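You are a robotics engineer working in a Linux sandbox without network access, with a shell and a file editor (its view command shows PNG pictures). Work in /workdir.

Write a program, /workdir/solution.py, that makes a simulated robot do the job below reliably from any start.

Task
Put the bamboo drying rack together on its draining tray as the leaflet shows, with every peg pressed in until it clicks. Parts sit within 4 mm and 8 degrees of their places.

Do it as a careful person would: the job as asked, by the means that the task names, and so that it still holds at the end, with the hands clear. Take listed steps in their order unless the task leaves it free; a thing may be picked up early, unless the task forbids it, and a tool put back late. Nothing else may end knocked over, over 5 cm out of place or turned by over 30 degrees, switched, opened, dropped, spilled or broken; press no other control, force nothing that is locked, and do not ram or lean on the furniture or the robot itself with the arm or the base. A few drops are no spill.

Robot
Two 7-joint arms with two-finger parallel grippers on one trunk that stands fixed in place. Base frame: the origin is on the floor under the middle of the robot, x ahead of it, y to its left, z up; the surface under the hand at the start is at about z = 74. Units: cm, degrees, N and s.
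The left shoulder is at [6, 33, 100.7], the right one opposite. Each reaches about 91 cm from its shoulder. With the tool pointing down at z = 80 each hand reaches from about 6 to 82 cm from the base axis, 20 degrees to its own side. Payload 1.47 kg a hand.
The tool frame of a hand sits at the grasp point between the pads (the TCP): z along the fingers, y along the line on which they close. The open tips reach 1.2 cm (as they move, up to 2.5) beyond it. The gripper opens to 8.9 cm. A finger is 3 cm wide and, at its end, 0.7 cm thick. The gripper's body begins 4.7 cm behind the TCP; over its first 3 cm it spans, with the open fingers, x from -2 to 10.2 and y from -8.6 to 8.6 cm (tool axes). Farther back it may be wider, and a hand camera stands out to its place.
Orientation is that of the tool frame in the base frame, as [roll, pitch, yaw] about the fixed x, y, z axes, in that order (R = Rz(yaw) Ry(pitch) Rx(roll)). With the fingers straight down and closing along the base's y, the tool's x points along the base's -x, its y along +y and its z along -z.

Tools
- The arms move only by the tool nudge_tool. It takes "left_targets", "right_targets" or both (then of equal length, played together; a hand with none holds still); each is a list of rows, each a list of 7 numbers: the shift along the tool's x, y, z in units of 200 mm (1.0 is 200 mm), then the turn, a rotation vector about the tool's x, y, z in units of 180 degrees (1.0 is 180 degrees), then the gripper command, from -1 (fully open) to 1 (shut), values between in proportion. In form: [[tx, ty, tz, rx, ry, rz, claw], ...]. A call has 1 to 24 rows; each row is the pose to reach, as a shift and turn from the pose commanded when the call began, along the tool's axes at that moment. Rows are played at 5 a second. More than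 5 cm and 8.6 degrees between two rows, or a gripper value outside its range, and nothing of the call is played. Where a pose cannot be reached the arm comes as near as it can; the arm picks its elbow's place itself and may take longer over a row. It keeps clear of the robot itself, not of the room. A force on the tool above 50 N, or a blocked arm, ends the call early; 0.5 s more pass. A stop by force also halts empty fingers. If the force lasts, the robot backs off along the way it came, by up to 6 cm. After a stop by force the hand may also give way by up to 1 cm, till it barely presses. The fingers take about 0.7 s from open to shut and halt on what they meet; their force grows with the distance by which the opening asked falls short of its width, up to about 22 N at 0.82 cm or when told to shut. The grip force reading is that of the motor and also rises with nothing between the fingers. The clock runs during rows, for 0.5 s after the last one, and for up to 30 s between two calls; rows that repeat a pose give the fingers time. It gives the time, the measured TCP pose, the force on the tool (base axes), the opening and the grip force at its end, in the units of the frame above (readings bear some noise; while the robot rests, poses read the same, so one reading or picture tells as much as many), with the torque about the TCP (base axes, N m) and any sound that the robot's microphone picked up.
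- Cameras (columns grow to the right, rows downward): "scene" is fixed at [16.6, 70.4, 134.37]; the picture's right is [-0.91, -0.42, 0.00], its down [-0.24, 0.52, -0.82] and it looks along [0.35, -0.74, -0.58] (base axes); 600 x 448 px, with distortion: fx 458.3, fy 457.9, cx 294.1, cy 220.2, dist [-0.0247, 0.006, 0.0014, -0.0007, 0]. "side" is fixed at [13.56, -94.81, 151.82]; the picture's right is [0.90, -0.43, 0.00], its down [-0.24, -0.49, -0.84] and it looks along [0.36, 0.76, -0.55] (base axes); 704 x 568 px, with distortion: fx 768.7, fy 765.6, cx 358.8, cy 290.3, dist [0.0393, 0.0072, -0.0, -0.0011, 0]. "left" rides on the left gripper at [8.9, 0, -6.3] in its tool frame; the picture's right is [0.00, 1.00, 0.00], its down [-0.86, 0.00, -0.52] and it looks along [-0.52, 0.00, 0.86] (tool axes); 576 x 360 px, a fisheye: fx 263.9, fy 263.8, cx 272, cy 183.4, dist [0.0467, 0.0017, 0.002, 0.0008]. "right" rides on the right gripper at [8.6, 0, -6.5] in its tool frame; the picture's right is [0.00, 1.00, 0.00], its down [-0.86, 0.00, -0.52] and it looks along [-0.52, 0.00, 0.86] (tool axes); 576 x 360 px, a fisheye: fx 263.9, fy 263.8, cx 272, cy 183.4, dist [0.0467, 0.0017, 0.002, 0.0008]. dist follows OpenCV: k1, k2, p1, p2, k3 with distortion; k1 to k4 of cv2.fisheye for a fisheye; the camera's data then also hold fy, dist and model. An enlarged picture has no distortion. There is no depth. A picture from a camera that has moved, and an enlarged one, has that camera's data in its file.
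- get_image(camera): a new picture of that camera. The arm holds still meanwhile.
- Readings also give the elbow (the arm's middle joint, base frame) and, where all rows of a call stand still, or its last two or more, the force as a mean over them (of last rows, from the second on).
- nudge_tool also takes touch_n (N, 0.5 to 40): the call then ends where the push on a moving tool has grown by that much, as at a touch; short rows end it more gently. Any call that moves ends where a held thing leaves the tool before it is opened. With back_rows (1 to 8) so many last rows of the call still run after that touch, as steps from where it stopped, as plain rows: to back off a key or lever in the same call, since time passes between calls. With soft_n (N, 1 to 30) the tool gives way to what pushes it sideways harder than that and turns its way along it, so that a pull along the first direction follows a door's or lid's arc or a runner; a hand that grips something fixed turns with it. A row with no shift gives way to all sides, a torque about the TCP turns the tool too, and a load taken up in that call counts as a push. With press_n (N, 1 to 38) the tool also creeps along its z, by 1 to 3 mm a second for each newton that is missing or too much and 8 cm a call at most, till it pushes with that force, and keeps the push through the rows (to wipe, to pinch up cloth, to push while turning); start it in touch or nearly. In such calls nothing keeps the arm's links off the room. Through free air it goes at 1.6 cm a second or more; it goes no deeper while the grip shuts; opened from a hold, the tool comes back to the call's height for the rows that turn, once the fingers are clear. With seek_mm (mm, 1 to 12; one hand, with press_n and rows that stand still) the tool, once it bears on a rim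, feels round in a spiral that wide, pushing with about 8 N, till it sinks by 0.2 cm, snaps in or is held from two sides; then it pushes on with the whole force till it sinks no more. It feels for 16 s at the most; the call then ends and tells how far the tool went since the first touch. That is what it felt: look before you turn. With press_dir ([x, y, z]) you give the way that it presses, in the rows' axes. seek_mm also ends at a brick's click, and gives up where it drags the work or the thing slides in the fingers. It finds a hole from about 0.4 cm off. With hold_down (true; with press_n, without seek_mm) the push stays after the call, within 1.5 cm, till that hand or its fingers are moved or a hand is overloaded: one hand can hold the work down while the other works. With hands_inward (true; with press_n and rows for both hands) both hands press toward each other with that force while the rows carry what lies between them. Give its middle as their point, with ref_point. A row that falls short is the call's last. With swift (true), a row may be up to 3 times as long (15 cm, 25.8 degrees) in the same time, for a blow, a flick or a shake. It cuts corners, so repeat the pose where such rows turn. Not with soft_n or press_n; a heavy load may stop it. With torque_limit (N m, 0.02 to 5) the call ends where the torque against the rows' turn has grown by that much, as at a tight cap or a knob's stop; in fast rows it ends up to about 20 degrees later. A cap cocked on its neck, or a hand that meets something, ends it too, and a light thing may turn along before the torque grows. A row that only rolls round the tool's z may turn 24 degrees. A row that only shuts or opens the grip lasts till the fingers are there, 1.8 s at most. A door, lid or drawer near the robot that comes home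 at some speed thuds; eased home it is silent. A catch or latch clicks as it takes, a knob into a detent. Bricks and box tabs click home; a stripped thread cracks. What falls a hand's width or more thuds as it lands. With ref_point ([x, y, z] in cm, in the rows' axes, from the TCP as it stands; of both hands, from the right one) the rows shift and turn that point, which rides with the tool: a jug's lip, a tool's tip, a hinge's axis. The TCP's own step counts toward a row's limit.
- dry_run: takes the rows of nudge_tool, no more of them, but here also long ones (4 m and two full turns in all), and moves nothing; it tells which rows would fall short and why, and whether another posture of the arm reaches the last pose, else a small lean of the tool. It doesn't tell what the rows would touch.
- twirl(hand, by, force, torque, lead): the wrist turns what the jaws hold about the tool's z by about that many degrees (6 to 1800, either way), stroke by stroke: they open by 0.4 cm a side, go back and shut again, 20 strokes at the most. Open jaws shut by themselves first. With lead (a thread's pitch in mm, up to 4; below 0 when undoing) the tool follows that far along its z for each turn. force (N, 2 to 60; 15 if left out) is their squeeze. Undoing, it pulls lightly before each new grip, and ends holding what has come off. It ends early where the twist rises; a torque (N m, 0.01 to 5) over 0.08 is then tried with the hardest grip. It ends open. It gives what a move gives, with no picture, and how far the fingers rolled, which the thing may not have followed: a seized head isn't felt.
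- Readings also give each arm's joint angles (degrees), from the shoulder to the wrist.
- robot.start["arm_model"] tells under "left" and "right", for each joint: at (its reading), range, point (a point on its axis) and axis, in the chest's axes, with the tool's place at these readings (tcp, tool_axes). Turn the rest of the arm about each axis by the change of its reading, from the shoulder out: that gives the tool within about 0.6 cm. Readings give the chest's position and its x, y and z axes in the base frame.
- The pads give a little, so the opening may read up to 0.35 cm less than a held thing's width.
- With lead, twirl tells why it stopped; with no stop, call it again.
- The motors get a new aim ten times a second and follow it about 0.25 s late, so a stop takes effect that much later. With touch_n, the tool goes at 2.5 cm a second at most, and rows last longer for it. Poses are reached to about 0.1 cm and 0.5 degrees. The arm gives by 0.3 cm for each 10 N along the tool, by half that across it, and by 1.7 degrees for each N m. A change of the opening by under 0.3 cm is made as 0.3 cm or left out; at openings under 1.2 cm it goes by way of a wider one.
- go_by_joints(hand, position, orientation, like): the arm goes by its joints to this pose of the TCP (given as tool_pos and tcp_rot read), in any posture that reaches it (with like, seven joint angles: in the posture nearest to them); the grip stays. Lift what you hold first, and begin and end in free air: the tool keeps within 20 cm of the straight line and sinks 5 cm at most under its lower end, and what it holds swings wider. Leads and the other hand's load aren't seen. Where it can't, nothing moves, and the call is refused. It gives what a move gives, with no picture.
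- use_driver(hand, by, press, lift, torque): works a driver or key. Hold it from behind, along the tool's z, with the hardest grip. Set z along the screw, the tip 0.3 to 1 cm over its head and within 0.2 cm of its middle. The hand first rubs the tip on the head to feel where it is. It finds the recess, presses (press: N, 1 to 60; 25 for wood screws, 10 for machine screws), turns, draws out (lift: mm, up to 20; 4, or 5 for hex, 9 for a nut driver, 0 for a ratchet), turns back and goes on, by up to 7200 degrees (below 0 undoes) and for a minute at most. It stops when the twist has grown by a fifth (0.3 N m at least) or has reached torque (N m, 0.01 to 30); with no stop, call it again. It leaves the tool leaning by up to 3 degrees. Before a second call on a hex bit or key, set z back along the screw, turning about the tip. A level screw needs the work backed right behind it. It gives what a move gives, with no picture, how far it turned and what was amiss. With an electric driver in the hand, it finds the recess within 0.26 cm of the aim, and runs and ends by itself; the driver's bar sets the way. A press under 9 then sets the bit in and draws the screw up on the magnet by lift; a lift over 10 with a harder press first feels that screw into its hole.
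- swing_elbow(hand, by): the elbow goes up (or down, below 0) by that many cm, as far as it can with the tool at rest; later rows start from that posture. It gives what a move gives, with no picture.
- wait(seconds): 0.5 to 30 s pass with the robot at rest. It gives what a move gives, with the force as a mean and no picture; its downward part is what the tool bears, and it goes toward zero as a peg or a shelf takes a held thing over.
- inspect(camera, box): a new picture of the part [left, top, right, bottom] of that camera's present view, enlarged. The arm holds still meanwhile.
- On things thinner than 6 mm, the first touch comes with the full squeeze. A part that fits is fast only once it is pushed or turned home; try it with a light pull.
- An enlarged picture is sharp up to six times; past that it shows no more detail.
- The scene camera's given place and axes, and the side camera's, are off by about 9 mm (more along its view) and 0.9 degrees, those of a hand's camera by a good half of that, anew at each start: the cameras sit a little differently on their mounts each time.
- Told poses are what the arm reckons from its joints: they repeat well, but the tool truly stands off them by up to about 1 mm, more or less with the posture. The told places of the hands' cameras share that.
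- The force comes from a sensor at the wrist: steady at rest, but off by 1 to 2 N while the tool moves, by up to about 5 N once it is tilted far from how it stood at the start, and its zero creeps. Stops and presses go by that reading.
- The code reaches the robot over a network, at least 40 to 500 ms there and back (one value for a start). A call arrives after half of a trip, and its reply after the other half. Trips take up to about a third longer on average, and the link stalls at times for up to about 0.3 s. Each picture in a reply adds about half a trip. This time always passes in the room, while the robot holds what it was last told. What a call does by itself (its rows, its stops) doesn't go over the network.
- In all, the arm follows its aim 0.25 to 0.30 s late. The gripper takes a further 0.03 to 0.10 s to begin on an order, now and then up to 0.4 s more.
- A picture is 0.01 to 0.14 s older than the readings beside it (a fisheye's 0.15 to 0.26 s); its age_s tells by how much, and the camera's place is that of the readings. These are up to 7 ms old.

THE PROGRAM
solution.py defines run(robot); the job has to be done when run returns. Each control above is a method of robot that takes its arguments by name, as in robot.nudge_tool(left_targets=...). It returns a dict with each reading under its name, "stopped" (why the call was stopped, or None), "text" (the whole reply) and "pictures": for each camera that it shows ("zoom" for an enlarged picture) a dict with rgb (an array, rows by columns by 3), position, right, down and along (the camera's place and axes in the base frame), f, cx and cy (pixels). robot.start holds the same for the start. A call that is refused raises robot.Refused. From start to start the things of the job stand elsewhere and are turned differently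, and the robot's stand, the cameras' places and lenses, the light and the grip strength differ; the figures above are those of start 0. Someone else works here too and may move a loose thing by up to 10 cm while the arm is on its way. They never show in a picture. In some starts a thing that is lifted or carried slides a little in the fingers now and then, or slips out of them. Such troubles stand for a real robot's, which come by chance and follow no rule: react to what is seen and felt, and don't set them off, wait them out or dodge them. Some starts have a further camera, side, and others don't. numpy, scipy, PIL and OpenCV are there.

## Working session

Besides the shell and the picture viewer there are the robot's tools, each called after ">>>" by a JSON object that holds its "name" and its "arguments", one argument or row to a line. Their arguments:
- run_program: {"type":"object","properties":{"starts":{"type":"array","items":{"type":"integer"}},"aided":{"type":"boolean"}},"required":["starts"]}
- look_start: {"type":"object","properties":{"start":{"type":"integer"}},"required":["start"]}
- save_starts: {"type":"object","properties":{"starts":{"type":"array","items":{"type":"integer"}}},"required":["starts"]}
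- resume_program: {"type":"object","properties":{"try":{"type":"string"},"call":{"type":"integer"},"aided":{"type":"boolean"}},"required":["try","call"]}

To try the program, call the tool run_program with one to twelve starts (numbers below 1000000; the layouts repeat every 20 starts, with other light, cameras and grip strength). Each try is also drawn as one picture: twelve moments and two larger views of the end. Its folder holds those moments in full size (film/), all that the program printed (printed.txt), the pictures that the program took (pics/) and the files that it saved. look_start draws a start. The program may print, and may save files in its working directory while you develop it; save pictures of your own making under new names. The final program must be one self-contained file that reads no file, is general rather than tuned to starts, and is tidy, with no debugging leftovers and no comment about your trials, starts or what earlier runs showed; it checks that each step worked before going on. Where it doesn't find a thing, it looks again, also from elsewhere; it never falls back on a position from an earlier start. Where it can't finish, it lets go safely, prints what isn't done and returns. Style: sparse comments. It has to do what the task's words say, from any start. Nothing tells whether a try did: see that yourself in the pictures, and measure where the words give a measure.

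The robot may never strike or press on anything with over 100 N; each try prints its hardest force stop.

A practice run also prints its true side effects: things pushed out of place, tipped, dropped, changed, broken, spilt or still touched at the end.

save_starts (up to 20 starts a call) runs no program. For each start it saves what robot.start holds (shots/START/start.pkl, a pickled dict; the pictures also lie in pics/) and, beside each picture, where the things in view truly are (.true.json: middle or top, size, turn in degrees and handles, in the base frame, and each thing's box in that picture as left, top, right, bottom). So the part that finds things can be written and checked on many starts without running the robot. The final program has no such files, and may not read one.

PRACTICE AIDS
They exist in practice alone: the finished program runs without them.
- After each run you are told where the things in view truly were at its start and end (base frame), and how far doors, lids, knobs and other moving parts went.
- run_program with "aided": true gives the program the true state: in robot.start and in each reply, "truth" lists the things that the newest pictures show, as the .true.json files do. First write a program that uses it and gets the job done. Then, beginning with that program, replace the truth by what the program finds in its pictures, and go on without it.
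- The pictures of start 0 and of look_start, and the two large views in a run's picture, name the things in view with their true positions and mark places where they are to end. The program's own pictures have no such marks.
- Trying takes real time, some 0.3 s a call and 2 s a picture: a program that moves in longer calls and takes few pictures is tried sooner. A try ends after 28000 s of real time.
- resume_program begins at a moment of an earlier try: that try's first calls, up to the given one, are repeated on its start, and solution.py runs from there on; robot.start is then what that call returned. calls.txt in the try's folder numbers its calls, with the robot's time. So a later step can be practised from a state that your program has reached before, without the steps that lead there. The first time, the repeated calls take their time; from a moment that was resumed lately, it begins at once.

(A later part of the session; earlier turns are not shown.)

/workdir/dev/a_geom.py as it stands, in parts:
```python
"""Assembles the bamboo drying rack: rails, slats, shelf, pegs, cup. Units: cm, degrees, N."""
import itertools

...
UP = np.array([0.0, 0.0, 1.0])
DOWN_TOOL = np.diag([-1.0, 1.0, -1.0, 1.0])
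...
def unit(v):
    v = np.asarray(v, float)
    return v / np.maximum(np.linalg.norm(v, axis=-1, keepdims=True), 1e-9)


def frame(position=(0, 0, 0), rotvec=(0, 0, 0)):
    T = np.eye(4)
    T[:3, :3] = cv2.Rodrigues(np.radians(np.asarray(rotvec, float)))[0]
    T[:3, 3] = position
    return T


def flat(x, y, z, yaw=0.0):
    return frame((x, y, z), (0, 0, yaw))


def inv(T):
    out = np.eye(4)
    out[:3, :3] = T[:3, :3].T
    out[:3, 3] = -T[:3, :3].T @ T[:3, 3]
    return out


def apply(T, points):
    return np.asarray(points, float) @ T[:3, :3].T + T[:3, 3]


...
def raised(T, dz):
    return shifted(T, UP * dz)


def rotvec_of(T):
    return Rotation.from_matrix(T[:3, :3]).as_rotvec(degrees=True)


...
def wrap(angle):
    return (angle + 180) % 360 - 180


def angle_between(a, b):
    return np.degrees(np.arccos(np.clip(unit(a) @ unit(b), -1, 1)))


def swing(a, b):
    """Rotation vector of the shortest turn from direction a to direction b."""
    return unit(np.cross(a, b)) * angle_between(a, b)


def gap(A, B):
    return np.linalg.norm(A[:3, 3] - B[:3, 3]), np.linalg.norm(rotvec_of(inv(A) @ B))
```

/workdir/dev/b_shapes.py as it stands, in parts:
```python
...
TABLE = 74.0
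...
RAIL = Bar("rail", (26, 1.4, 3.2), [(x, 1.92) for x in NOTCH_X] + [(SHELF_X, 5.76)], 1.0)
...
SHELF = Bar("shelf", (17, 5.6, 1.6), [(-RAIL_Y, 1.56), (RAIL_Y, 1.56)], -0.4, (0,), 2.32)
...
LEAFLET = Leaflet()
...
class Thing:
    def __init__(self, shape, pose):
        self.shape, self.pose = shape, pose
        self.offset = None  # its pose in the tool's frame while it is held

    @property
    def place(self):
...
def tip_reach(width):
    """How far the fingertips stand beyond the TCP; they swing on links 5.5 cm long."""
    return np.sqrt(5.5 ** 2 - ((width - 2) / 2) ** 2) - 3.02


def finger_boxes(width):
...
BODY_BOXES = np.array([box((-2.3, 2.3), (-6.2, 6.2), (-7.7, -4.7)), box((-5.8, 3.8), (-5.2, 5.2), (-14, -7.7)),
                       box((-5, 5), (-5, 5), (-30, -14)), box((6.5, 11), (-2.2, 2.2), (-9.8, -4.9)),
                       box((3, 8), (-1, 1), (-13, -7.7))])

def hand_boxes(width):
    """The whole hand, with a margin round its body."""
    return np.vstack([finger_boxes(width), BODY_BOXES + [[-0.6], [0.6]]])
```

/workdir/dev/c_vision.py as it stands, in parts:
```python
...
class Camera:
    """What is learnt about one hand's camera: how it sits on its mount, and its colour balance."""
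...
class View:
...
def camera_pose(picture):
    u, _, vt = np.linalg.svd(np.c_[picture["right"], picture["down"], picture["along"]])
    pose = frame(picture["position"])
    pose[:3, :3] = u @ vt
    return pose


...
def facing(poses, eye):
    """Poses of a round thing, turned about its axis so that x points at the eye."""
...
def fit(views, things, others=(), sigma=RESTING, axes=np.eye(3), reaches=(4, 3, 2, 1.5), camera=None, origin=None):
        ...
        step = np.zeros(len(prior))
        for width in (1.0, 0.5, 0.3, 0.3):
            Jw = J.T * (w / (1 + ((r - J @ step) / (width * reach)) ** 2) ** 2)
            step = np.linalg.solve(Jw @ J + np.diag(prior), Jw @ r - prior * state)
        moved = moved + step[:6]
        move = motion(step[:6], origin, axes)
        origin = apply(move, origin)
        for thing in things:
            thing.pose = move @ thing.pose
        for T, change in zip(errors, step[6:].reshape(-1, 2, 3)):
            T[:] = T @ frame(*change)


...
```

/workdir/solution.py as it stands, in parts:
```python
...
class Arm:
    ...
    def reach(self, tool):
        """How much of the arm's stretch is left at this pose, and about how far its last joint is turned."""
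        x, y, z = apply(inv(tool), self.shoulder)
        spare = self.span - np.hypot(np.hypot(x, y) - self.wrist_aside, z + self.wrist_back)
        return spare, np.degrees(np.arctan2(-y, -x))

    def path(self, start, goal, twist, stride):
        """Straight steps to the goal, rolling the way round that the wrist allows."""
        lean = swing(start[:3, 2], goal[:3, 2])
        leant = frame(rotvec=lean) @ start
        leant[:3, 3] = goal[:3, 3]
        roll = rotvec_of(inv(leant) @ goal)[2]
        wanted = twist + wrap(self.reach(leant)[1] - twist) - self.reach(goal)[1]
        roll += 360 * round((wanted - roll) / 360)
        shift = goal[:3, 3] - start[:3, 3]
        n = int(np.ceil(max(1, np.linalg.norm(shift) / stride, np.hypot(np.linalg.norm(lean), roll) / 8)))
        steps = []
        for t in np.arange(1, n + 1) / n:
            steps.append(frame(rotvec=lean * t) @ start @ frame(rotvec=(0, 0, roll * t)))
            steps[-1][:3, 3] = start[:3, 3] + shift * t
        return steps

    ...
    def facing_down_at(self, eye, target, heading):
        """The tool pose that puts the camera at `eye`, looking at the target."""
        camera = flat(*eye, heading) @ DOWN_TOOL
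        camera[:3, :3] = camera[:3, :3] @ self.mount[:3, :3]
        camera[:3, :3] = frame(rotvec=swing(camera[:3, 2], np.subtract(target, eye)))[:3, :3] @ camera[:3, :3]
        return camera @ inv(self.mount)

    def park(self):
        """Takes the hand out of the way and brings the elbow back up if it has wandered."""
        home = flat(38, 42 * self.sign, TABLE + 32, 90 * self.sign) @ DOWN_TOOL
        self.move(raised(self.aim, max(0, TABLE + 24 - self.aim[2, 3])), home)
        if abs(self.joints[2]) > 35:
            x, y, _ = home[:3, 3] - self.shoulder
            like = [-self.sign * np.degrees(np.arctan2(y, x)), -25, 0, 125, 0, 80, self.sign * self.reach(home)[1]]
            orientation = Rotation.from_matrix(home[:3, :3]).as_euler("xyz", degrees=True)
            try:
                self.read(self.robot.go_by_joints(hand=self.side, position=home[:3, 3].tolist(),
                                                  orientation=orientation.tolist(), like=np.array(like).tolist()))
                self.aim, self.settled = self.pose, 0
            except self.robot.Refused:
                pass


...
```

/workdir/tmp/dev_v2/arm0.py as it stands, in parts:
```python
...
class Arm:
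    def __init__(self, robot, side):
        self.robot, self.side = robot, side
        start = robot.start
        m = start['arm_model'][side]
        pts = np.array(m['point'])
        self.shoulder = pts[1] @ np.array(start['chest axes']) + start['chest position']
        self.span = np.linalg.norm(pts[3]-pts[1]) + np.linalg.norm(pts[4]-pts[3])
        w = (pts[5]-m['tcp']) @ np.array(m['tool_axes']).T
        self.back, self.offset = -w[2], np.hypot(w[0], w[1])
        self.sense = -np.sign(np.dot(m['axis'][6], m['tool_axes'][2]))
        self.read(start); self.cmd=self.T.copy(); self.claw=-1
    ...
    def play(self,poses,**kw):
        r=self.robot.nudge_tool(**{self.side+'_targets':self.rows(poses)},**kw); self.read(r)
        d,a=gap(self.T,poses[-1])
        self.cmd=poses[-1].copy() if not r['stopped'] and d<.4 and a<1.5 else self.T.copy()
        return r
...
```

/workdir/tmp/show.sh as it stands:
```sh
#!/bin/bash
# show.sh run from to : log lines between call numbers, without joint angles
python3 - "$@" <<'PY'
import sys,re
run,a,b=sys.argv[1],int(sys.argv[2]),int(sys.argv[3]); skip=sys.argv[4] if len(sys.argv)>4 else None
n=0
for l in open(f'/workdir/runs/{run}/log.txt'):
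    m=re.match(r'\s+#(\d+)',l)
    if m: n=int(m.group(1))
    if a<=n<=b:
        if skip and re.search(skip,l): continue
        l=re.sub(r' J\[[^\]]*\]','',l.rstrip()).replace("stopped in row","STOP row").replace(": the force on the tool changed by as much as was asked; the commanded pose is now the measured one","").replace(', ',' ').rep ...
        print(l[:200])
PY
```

```bash
cd /workdir && python -c "
import pickle
s=pickle.load(open('shots/0/start.pkl','rb'))
print(s['arm_model']['left']['range']); print(s['arm_model']['right']['range']); print(s.keys())
"; tmp/show.sh 010_start104 140 160 '^   ob'; cat tmp/t14.py | head -30
```

```text
[[-175.0, 175.0], [-116.0, 118.0], [-175.0, 175.0], [-3.0, 181.0], [-175.0, 175.0], [-95.0, 178.0], [-175.0, 175.0]]
[[-175.0, 175.0], [-116.0, 118.0], [-175.0, 175.0], [-3.0, 181.0], [-175.0, 175.0], [-95.0, 178.0], [-175.0, 175.0]]
dict_keys(['stopped', 'text', 'time', 'left_tool_pos', 'left_tcp_rot', 'left_ft_force', 'left_wrist_torque', 'left_width', 'left_grip_force', 'left_joint angles', 'left_elbow', 'right_tool_pos', 'right_tcp_rot', 'right_ft_force', 'right_wrist_torque', 'right_width', 'right_grip_force', 'right_joint angles', 'right_elbow', 'chest position', 'chest axes', 'pictures', 'arm_model'])
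  #140 t382 l 8r  p[62.87 6.79 93.95] F[0.1 0.0 -0.5] w8.87 g0
  #141 look 41
  #142 t386 l 15r  p[64.06 5.09 93.92] F[0.0 -0.5 -0.3] w8.87 g0
  #143 look 42
   found rail [64.1 5.91 76.0 -0.0 -0.0 -90.21] 0.73
Traceback (most recent call last):
  File "solution.py" line 1307 in run
    try: _run(_Robot(robot))
         ~~~~^^^^^^^^^^^^^^^
  File "solution.py" line 1238 in run
    job.assemble()
    ~~~~~~~~~~~~^^
  File "solution.py" line 1227 in assemble
    self.fill(ready[0])
    ~~~~~~~~~^^^^^^^^^^
  File "solution.py" line 1287 in g
    try: out = f(self *a **k)
               ~^^^^^^^^^^^^^^^
  File "solution.py" line 1215 in fill
    plan = self.choose(slot)
  File "solution.py" line 1287 in g
    try: out = f(self *a **k)
               ~^^^^^^^^^^^^^^^
  File "solution.py" line 1120 in choose
    best = plan_move(self.arms thing slot.goal(self.tray) self.things best.cost if best else 60) or best
                                       ~~~~~~~~~^^^^^^^^^^^
  File "solution.py" line 882 in goal
    far near = (apply(rail.pose (self.pose[0 3] 0 0)) for rail in under)
    ^^^^^^^^^
  File "solution.py" line 882 in <genexpr>
    far near = (apply(rail.pose (self.pose[0 3] 0 0)) for rail in under)
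                       ^^^^^^^^^
AttributeError: 'NoneType' object has no attribute 'pose'

exec(open('dev/dbg.py').read())
ims=[]
for i in (9,12,15,27,33,36):
    v,ts=look('008_start0',i); ts=[t for t in ts if t.shape not in (LEAFLET,BLOCK)]
    for t in ts:
        if np.linalg.norm(t.place-v.tool[:3,3])<18: fit([v],[t],ts,np.array([.3,.3,.1,.05,.05,1.5]))
    ims.append(crop(draw(v,ts,scale=2,text=str(i)),2,(110,0,450,300)))
sheet(ims,3)
```

```bash
cd /workdir && python - <<'E'
import re
p='dev/b_shapes.py'; s=open(p).read()
s=s.replace('''def hand_boxes(width):
    """The whole hand, with a margin round its body."""
    return np.vstack([finger_boxes(width), BODY_BOXES + [[-0.6], [0.6]]])
''','''def hand_boxes(width):
    """The whole hand, with a margin round its body."""
    return np.vstack([finger_boxes(width), BODY_BOXES + [[-0.6], [0.6]]])


class Hand(Shape):
    hides = True

    def __init__(self, width):
        super().__init__("hand", (0, 0, 0), np.vstack([finger_boxes(width), BODY_BOXES]), step=0.8)
''')
open(p,'w').write(s)
p='dev/a_geom.py'; s=open(p).read()
s=s.replace('''def gap(A, B):''','''def swung(T, axis, position):
    """The pose at that position, turned the shortest way till its z lies along the axis."""
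    out = frame(rotvec=swing(T[:3, 2], axis)) @ T
    out[:3, 3] = position
    return out


def gap(A, B):''')
open(p,'w').write(s)
p='dev/c_vision.py'; s=open(p).read()
s=s.replace('''            thing.pose = move @ thing.pose
''','''            pose = move @ thing.pose
            thing.pose = swung(thing.pose, pose[:3, 2], pose[:3, 3]) if thing.shape.round else pose
''')
open(p,'w').write(s)
E
cat > dev/d_arm.py <<'E'


# ---------------------------------------------------------------- moving

OPEN = 8.87
TWIST_LIMIT = 158


class Arm:
    def __init__(self, robot, side):
        self.robot, self.side = robot, side
        self.sign = 1 if side == "left" else -1
        start = robot.start
        model = start["arm_model"][side]
        points = np.array(model["point"])
        self.shoulder = points[1] @ np.array(start["chest axes"]) + start["chest position"]
        self.span = np.linalg.norm(points[3] - points[1]) + np.linalg.norm(points[4] - points[3])
        wrist = (points[5] - model["tcp"]) @ np.array(model["tool_axes"]).T
        self.wrist_back, self.wrist_aside = -wrist[2], np.hypot(*wrist[:2])
        self.camera = Camera()
        self.load = None
        self.clicked = False
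        self.read(start)
        self.aim, self.settled, self.opening = self.pose, 1, OPEN
        self.mount = inv(self.pose) @ camera_pose(start["pictures"][side])

    def read(self, reply):
        self.pose = frame(reply[self.side + "_tool_pos"])
        self.pose[:3, :3] = Rotation.from_euler("xyz", reply[self.side + "_tcp_rot"], degrees=True).as_matrix()
        self.joints = np.array(reply[self.side + "_joint angles"])
        self.width = reply[self.side + "_width"]
        self.force = np.array(reply[self.side + "_ft_force"])
        self.clicked |= any(word in str(reply.get("heard")) for word in ("snap", "click"))
        if self.load:
            self.load.pose = self.pose @ self.load.offset

    def reach(self, tool):
        """How much of the arm's stretch is left at this pose, and about how far its last joint is turned."""
        x, y, z = apply(inv(tool), self.shoulder)
        spare = self.span - np.hypot(np.hypot(x, y) - self.wrist_aside, z + self.wrist_back)
        return spare, np.degrees(np.arctan2(-y, -x))

    def path(self, start, goal, twist, stride):
        """Straight steps to the goal, rolling the way round that the wrist allows."""
        lean = swing(start[:3, 2], goal[:3, 2])
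        leant = swung(start, goal[:3, 2], goal[:3, 3])
        roll = rotvec_of(inv(leant) @ goal)[2]
        wanted = twist + wrap(self.reach(leant)[1] - twist) - self.reach(goal)[1]
        roll += 360 * round((wanted - roll) / 360)
        shift = goal[:3, 3] - start[:3, 3]
        n = int(np.ceil(max(1, np.linalg.norm(shift) / stride, np.hypot(np.linalg.norm(lean), roll) / 8)))
        steps = []
        for t in np.arange(1, n + 1) / n:
            steps.append(frame(rotvec=lean * t) @ start @ frame(rotvec=(0, 0, roll * t)))
            steps[-1][:3, 3] = start[:3, 3] + shift * t
        return steps

    def route(self, goals, stride):
        twist = self.reach(self.aim)[1]
        twist += 360 * round((self.sign * self.joints[6] - twist) / 360)
        steps = [self.aim]
        for goal in goals:
            steps += self.path(steps[-1], goal, twist, stride)
            twist = self.reach(goal)[1]
        return steps[1:]

    def play(self, steps, **options):
        """Plays the poses as rows; tells whether nothing stopped them."""
        for part in np.array_split(steps, np.ceil(len(steps) / 24)):
            changes = inv(self.aim) @ part
            rows = [[*d[:3, 3] / 20, *rotvec_of(d) / 180, 1 - 2 * self.opening / OPEN] for d in changes]
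            reply = self.robot.nudge_tool(**{self.side + "_targets": np.array(rows).tolist()}, **options)
            self.read(reply)
            self.aim = part[-1]
            if reply["stopped"] or "press_n" in options or "as far as the arm can" in reply["text"]:
                self.aim, self.settled = self.pose, 0
            if reply["stopped"]:
                return False
        return True

    def move(self, *goals, stride=4.0):
        """Goes through the goals in free air; tells whether it got there."""
        if not self.play(self.route(goals, stride) + [goals[-1]]):
            return False
        # Rows count from the commanded pose, which after a stop is known only through the readings.
        miss = inv(self.aim) @ self.pose
        distance, angle = gap(self.pose, goals[-1])
        self.settled = self.settled + 1 if distance < 0.15 and angle < 0.6 else 1
        self.aim = self.aim @ frame(miss[:3, 3] / self.settled, rotvec_of(miss) / self.settled)
        return distance < 0.6 and angle < 2.5

    def feel(self, goal, force, stride):
        """Goes slowly toward the goal; tells whether a touch of that force ended the move."""
        return not self.play(self.route([goal], stride) + [goal], touch_n=force)

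    def grip(self, opening):
        self.opening = opening
        self.play([self.aim] * 2)

    def look(self):
        reply = self.robot.get_image(camera=self.side)
        self.read(reply)
        return View(reply["pictures"][self.side], self.camera, self.pose, self.width)

    def looking(self, eye, target, heading):
        """The tool pose that puts the camera at `eye`, looking at the target."""
        camera = flat(0, 0, 0, heading) @ DOWN_TOOL @ self.mount
        return swung(camera, np.subtract(target, eye), eye) @ inv(self.mount)

    def park(self):
        """Takes the hand out of the way and brings the elbow back up if it has wandered."""
        home = flat(38, 42 * self.sign, TABLE + 32, 90 * self.sign) @ DOWN_TOOL
        arrived = self.move(raised(self.aim, max(0, TABLE + 24 - self.aim[2, 3])), home)
        if abs(self.joints[2]) > 35 or not arrived:
            x, y, _ = home[:3, 3] - self.shoulder
            like = [-self.sign * np.degrees(np.arctan2(y, x)), -25, 0, 125, 0, 80, self.sign * self.reach(home)[1]]
            orientation = Rotation.from_matrix(home[:3, :3]).as_euler("xyz", degrees=True)
            with contextlib.suppress(self.robot.Refused):
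                self.read(self.robot.go_by_joints(hand=self.side, position=home[:3, 3].tolist(),
                                                  orientation=orientation.tolist(), like=np.array(like).tolist()))
                self.aim, self.settled = self.pose, 0
E
sed -i 's/^import itertools/import contextlib\nimport itertools/' dev/a_geom.py
cat > dev/e_plan.py <<'E'


# ---------------------------------------------------------------- planning

def distance_to(points, pose, boxes):
    """The least distance, up to 3 cm, from the points to the boxes; below 0 if one is inside."""
    local = apply(inv(pose), points)
    local = local[((local > boxes[:, 0].min(0) - 3) & (local < boxes[:, 1].max(0) + 3)).all(1)]
    least = 3.0
    for lo, hi in boxes:
        d = np.maximum(lo - local, local - hi)
        d = d[d.max(1) < least]
        if len(d):
            least = min(least, (np.linalg.norm(np.maximum(d, 0), axis=1) + np.minimum(d.max(1), 0)).min())
    return least


def lowest(pose, boxes):
    return (boxes * pose[2, :3]).min(1).sum(1).min() + pose[2, 3]


def skins(things, but=None):
    """Points on the things; those of the leaflet stand a little before it."""
    return np.vstack([apply(t.pose, t.shape.skin + 1.5 * UP * (t.shape is LEAFLET)) for t in things if t is not but])


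def overlap(a, b):
    return distance_to(apply(a.pose, a.shape.skin), b.pose, b.shape.boxes) < -0.2


def clearance(points, tool, opening):
    boxes = hand_boxes(opening)
    return min(distance_to(points, tool, boxes), lowest(tool, boxes) - TABLE + 0.2)


def backed_off(tool, by):
    return tool @ frame((0, 0, -by))


def face_turn(shape, face):
    """A thing's faces are counted in quarter turns from its top; this frame has z out of that face."""
    return frame(rotvec=(0, 90 * face, 0) if shape.round else (90 * face, 0, 0))


class Grasp:
    """The tool's pose in a thing's frame, with the face that the hand comes from."""

    def __init__(self, tool, face, width, cost=0.0):
        self.tool, self.face, self.width, self.cost = tool, face, width, cost


LEANS = (0, 10, 20, 28, 35, -10)  # above 0 the camera's side goes up
PEG_GRIP = 3.2  # how far the fingertips reach down a peg or the cup


@functools.cache
def grasps_of(shape, face):
    turn = face_turn(shape, face)
    _, hy, hz = np.abs(turn[:3, :3].T @ shape.size) / 2
    grasps = []
    for lean in LEANS:
        slant = np.sin(np.radians(lean))
        if shape.round and face != 1:
            spots = [((-1.2 * slant, 0, hz - PEG_GRIP), 0, 0)]
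        else:
            z = max(0.3 - hz, -1.0) + 1.55 * abs(slant)
            if shape.round:
                along = [2.1]
            elif face % 2:
                along = [4.4, -4.4, 6.5, -6.5]
            else:
                along = [k * x for x in (0, 1.5, 3, 5, 7, 9) for k in {1, -1 if x else 1} if x < 4 or shape is RAIL]
            spots = [((x, 0, z), heading, (x / 4) ** 2) for x in along for heading in (0, 180)]
        for tips, heading, cost in spots:
            tool = turn @ flat(*tips, heading) @ frame(rotvec=(0, lean, 0)) @ DOWN_TOOL
            cost += (lean / 22) ** 2 + (lean < 0) * (lean / 12) ** 2
            grasps.append(Grasp(backed_off(tool, tip_reach(2 * hy)), face, 2 * hy, cost))
    return sorted(grasps, key=lambda grasp: grasp.cost)


def spins(pose, step=12):
    return [(pose @ flat(0, 0, 0, yaw), 0) for yaw in range(0, 360, step)]


def rolled(poses, axis, step, count):
    """The poses, also rolled a little about an axis, at a cost."""
    return [(pose @ frame(rotvec=np.multiply(axis, k * step)), cost + (3 * k / count) ** 2)
            for pose, cost in poses for k in range(-count, count + 1)]


def pick_poses(thing, face):
    """Poses that the hand may take the thing to have: the closing fingers square it."""
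    if not thing.shape.round:
        return rolled([(thing.pose, 0)], (1, 0, 0), *((2, 2) if thing.shape is SHELF else (4, 3)))
    if face == 1:
        return rolled([(facing(thing.pose, thing.place + 1e3 * UP), 0)], UP, 6, 3)
    return spins(thing.pose)


def place_poses(shape, goal):
    """Poses that are as good as the goal, or nearly."""
    if shape.round:
        return spins(goal)
    return rolled(spins(goal, shape.period), (1, 0, 0), 2.5 if shape is RAIL else 1.5, 2)


def strain(arm, tools):
    """How awkward these poses are for the arm; infinite where it can't take them."""
    spare, twist = np.array([arm.reach(tool) for tool in tools]).T
    spare, twist = spare.min(), np.abs(twist).max()
    if spare < 0.8 or twist > TWIST_LIMIT:
        return np.inf
    x, y, _ = tools[0][:3, 3]
    across = -arm.sign * y - 0.5 * (x - 35)
    return 0.3 * max(0, 5 - spare) ** 2 + (max(0, twist - 70) / 60) ** 2 + (max(0, across) / 5) ** 2


class Hold:
    """A hand on a thing that has this pose, and how far the fingers may open there."""

    def __init__(self, arm, grasp, pose, opening, cost):
        self.arm, self.grasp, self.pose, self.opening, self.cost = arm, grasp, pose, opening, cost

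    @property
    def tool(self):
        return self.pose @ self.grasp.tool


def best_hold(arm, grasp, poses, points, limit=60):
    """The cheapest hold, below the limit, on a thing at one of these poses."""
    ranked = []
    for pose, cost in poses:
        tool = pose @ grasp.tool
        ranked.append((cost + strain(arm, [tool, raised(tool, 6), backed_off(tool, 7)]), len(ranked), pose))
    best = None
    for cost, _, pose in sorted(ranked):
        if cost >= limit:
            break
        tool = pose @ grasp.tool
        for spread, penalty in ((1.5, 0), (0.8, 0.7)):
            opening = grasp.width + spread
            # A rolled hand stays higher, so that its lower finger clears the table.
            rise = max(0, TABLE + 0.25 - lowest(tool, finger_boxes(opening)))
            room = min(clearance(points, backed_off(raised(tool, rise), back), opening) for back in (0, 3))
            total = cost + penalty + 4 * rise + 8 * max(0, 0.45 - room)
            if room > 0.08 and rise < 0.6 and total < limit:
                best, limit = Hold(arm, grasp, raised(pose, rise), opening, total), total
            if room > 0.4:
                break
    return best


def plan_pick(arms, thing, goals, things, limit):
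    """The best hold to take the thing by: one that serves at a goal too, or else one to hand it over from."""
    points, best = skins(things, thing), None
    for face in range(3 if thing.shape.round else 4):
        poses = pick_poses(thing, face)
        tilt = min(angle_between((pose @ face_turn(thing.shape, face))[:3, 2], UP) for pose, cost in poses if not cost)
        for grasp, arm in itertools.product(grasps_of(thing.shape, face), arms if tilt < 60 else ()):
            cost = grasp.cost + (tilt / 25) ** 2 + 5 * min(face, 4 - face) + thing.failures[arm]
            pick = cost < limit and best_hold(arm, grasp, poses, points, limit - cost)
            if pick and face == 0:
                place = best_hold(arm, grasp, goals, points, limit - cost - pick.cost)
                pick, cost = (pick, cost + place.cost) if place else (None, cost)
            if pick:
                pick.cost = limit = pick.cost + cost
                best = pick
    return best


def plan_handover(giver, taker, face, goals, things, spot):
    """Where the giver is to hold its load over the spot, and the other hand's hold on that face of it."""
    thing, best, limit = giver.load, None, 80
    points, hand = skins(things, thing), Hand(giver.width)
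    for grasp in grasps_of(thing.shape, face):
        if grasp.cost >= limit:
            break
        place = face or best_hold(taker, grasp, goals, points)
        base = grasp.cost + (0 if face else place.cost if place else 30)
        opening = grasp.width + 2
        for offset, _ in spins(thing.offset, 90 if thing.shape.round else 360):
            giving = inv(offset)
            room = min(distance_to(apply(giving, hand.skin), backed_off(grasp.tool, back), hand_boxes(opening))
                       for back in (0, 3))
            for yaw in (0, 25, -25, 50, -50) if room > 0.1 else ():
                # The hands form a V, each leaning to its own side.
                a, b = giving[:3, 2], grasp.tool[:3, 2]
                turn = Rotation.align_vectors([-UP, (0, -giver.sign, 0)], unit([a + b, a - b]))[0]
                pose = flat(*spot, TABLE + 5, yaw) @ frame(rotvec=turn.as_rotvec(degrees=True))
                cost = base + 3 * max(0, 1.2 - room) + (yaw / 40) ** 2 + sum(
                    strain(arm, [pose @ tool, backed_off(pose @ tool, 8)]) for arm, tool in ((giver, giving), (taker, grasp.tool)))
                if cost >= limit:
                    continue
                while min(distance_to(points, pose, thing.shape.boxes), clearance(points, pose @ giving, OPEN),
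                          clearance(points, pose @ grasp.tool, OPEN)) < 1.5:
                    pose, cost = raised(pose, 1), cost + 0.1
                if cost < limit:
                    best, limit = (pose @ giving, Hold(taker, grasp, pose, opening, cost)), cost
    return best
E
sed -i 's/^import itertools/import functools\nimport itertools/; s/^import contextlib/import collections\nimport contextlib/' dev/a_geom.py
python - <<'E'
p='/workdir/dev/b_shapes.py'; s=open(p).read()
s=s.replace('''        self.offset = None  # its pose in the tool's frame while it is held
''','''        self.offset = None  # its pose in the tool's frame while it is held
        self.failures = collections.Counter()  # by arm
''')
open(p,'w').write(s)
E
head -12 dev/a_geom.py; python --version; ls tmp/trays.pkl; cat tmp/t10.py | head -20; cat tmp/t11.py | head -20
```

```text
"""Assembles the bamboo drying rack: rails, slats, shelf, pegs, cup. Units: cm, degrees, N."""
import collections
import contextlib
import functools
import itertools

import cv2
import numpy as np
from scipy.ndimage import uniform_filter
from scipy.spatial.transform import Rotation

UP = np.array([0.0, 0.0, 1.0])
Python 3.13.15
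tmp/trays.pkl
exec(open('dev/dbg.py').read())
ims=[]
for d in ['007_start0','007_start1','007_start3','007_start13','006_start4','006_start8','006_start15']:
    S,tray=calibrated(f'runs/{d}/log.pkl'); im=ortho(S['left']+S['right']); cv2.putText(im,d,(200,350),0,.6,(0,255,255),2); ims.append(im)
sheet(ims,3)
exec(open('dev/dbg.py').read())
ims=[]
for d in ['007_start0','007_start1','007_start3','007_start13','006_start4','006_start8','006_start15']:
    S,tray=calibrated(f'runs/{d}/log.pkl'); V=S['left']+S['right']; t0=time.time()
    L=Thing(LEAFLET,flat(tray.place[0]+21,tray.place[1]+4,74.2,-90)@frame(rotvec=(60,0,0)))
    slide_in(V,L,[],[(9,.5),(18,1.5),(0,1),(0,1),(0,1),(12,2)],margin=.7); a=xyy(L)
    fit(V,[L],sigma=np.array([1,1,.5,10,10,5]),reaches=(8,6,4,3,2))
    print(d,a,xyy(L),round(90-np.degrees(np.arcsin(L.pose[2,1])),1),support(V,L),round(time.time()-t0,1))
    if len(ims)<4:
        for v in (V[1],V[3]):
            im=draw(v,[L],scale=1)
            for h in (25,30,35):
                for q in v.project(apply(L.pose,[(x,h,0) for x in range(-21,22,2)])): cv2.circle(im,tuple(q.astype(int)),1,(255,0,0),-1)
            ims.append(im)
sheet(ims,2)
s=pickle.load(open('shots/15/start.pkl','rb'))
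for c in ('scene','side'):
    if c in s['pictures']:
        p=s['pictures'][c]; v=Zoom(p,Camera(),np.eye(4),8); im=p['rgb'][:,:,::-1].copy()
        for h in (0,25,30,35,40):
```

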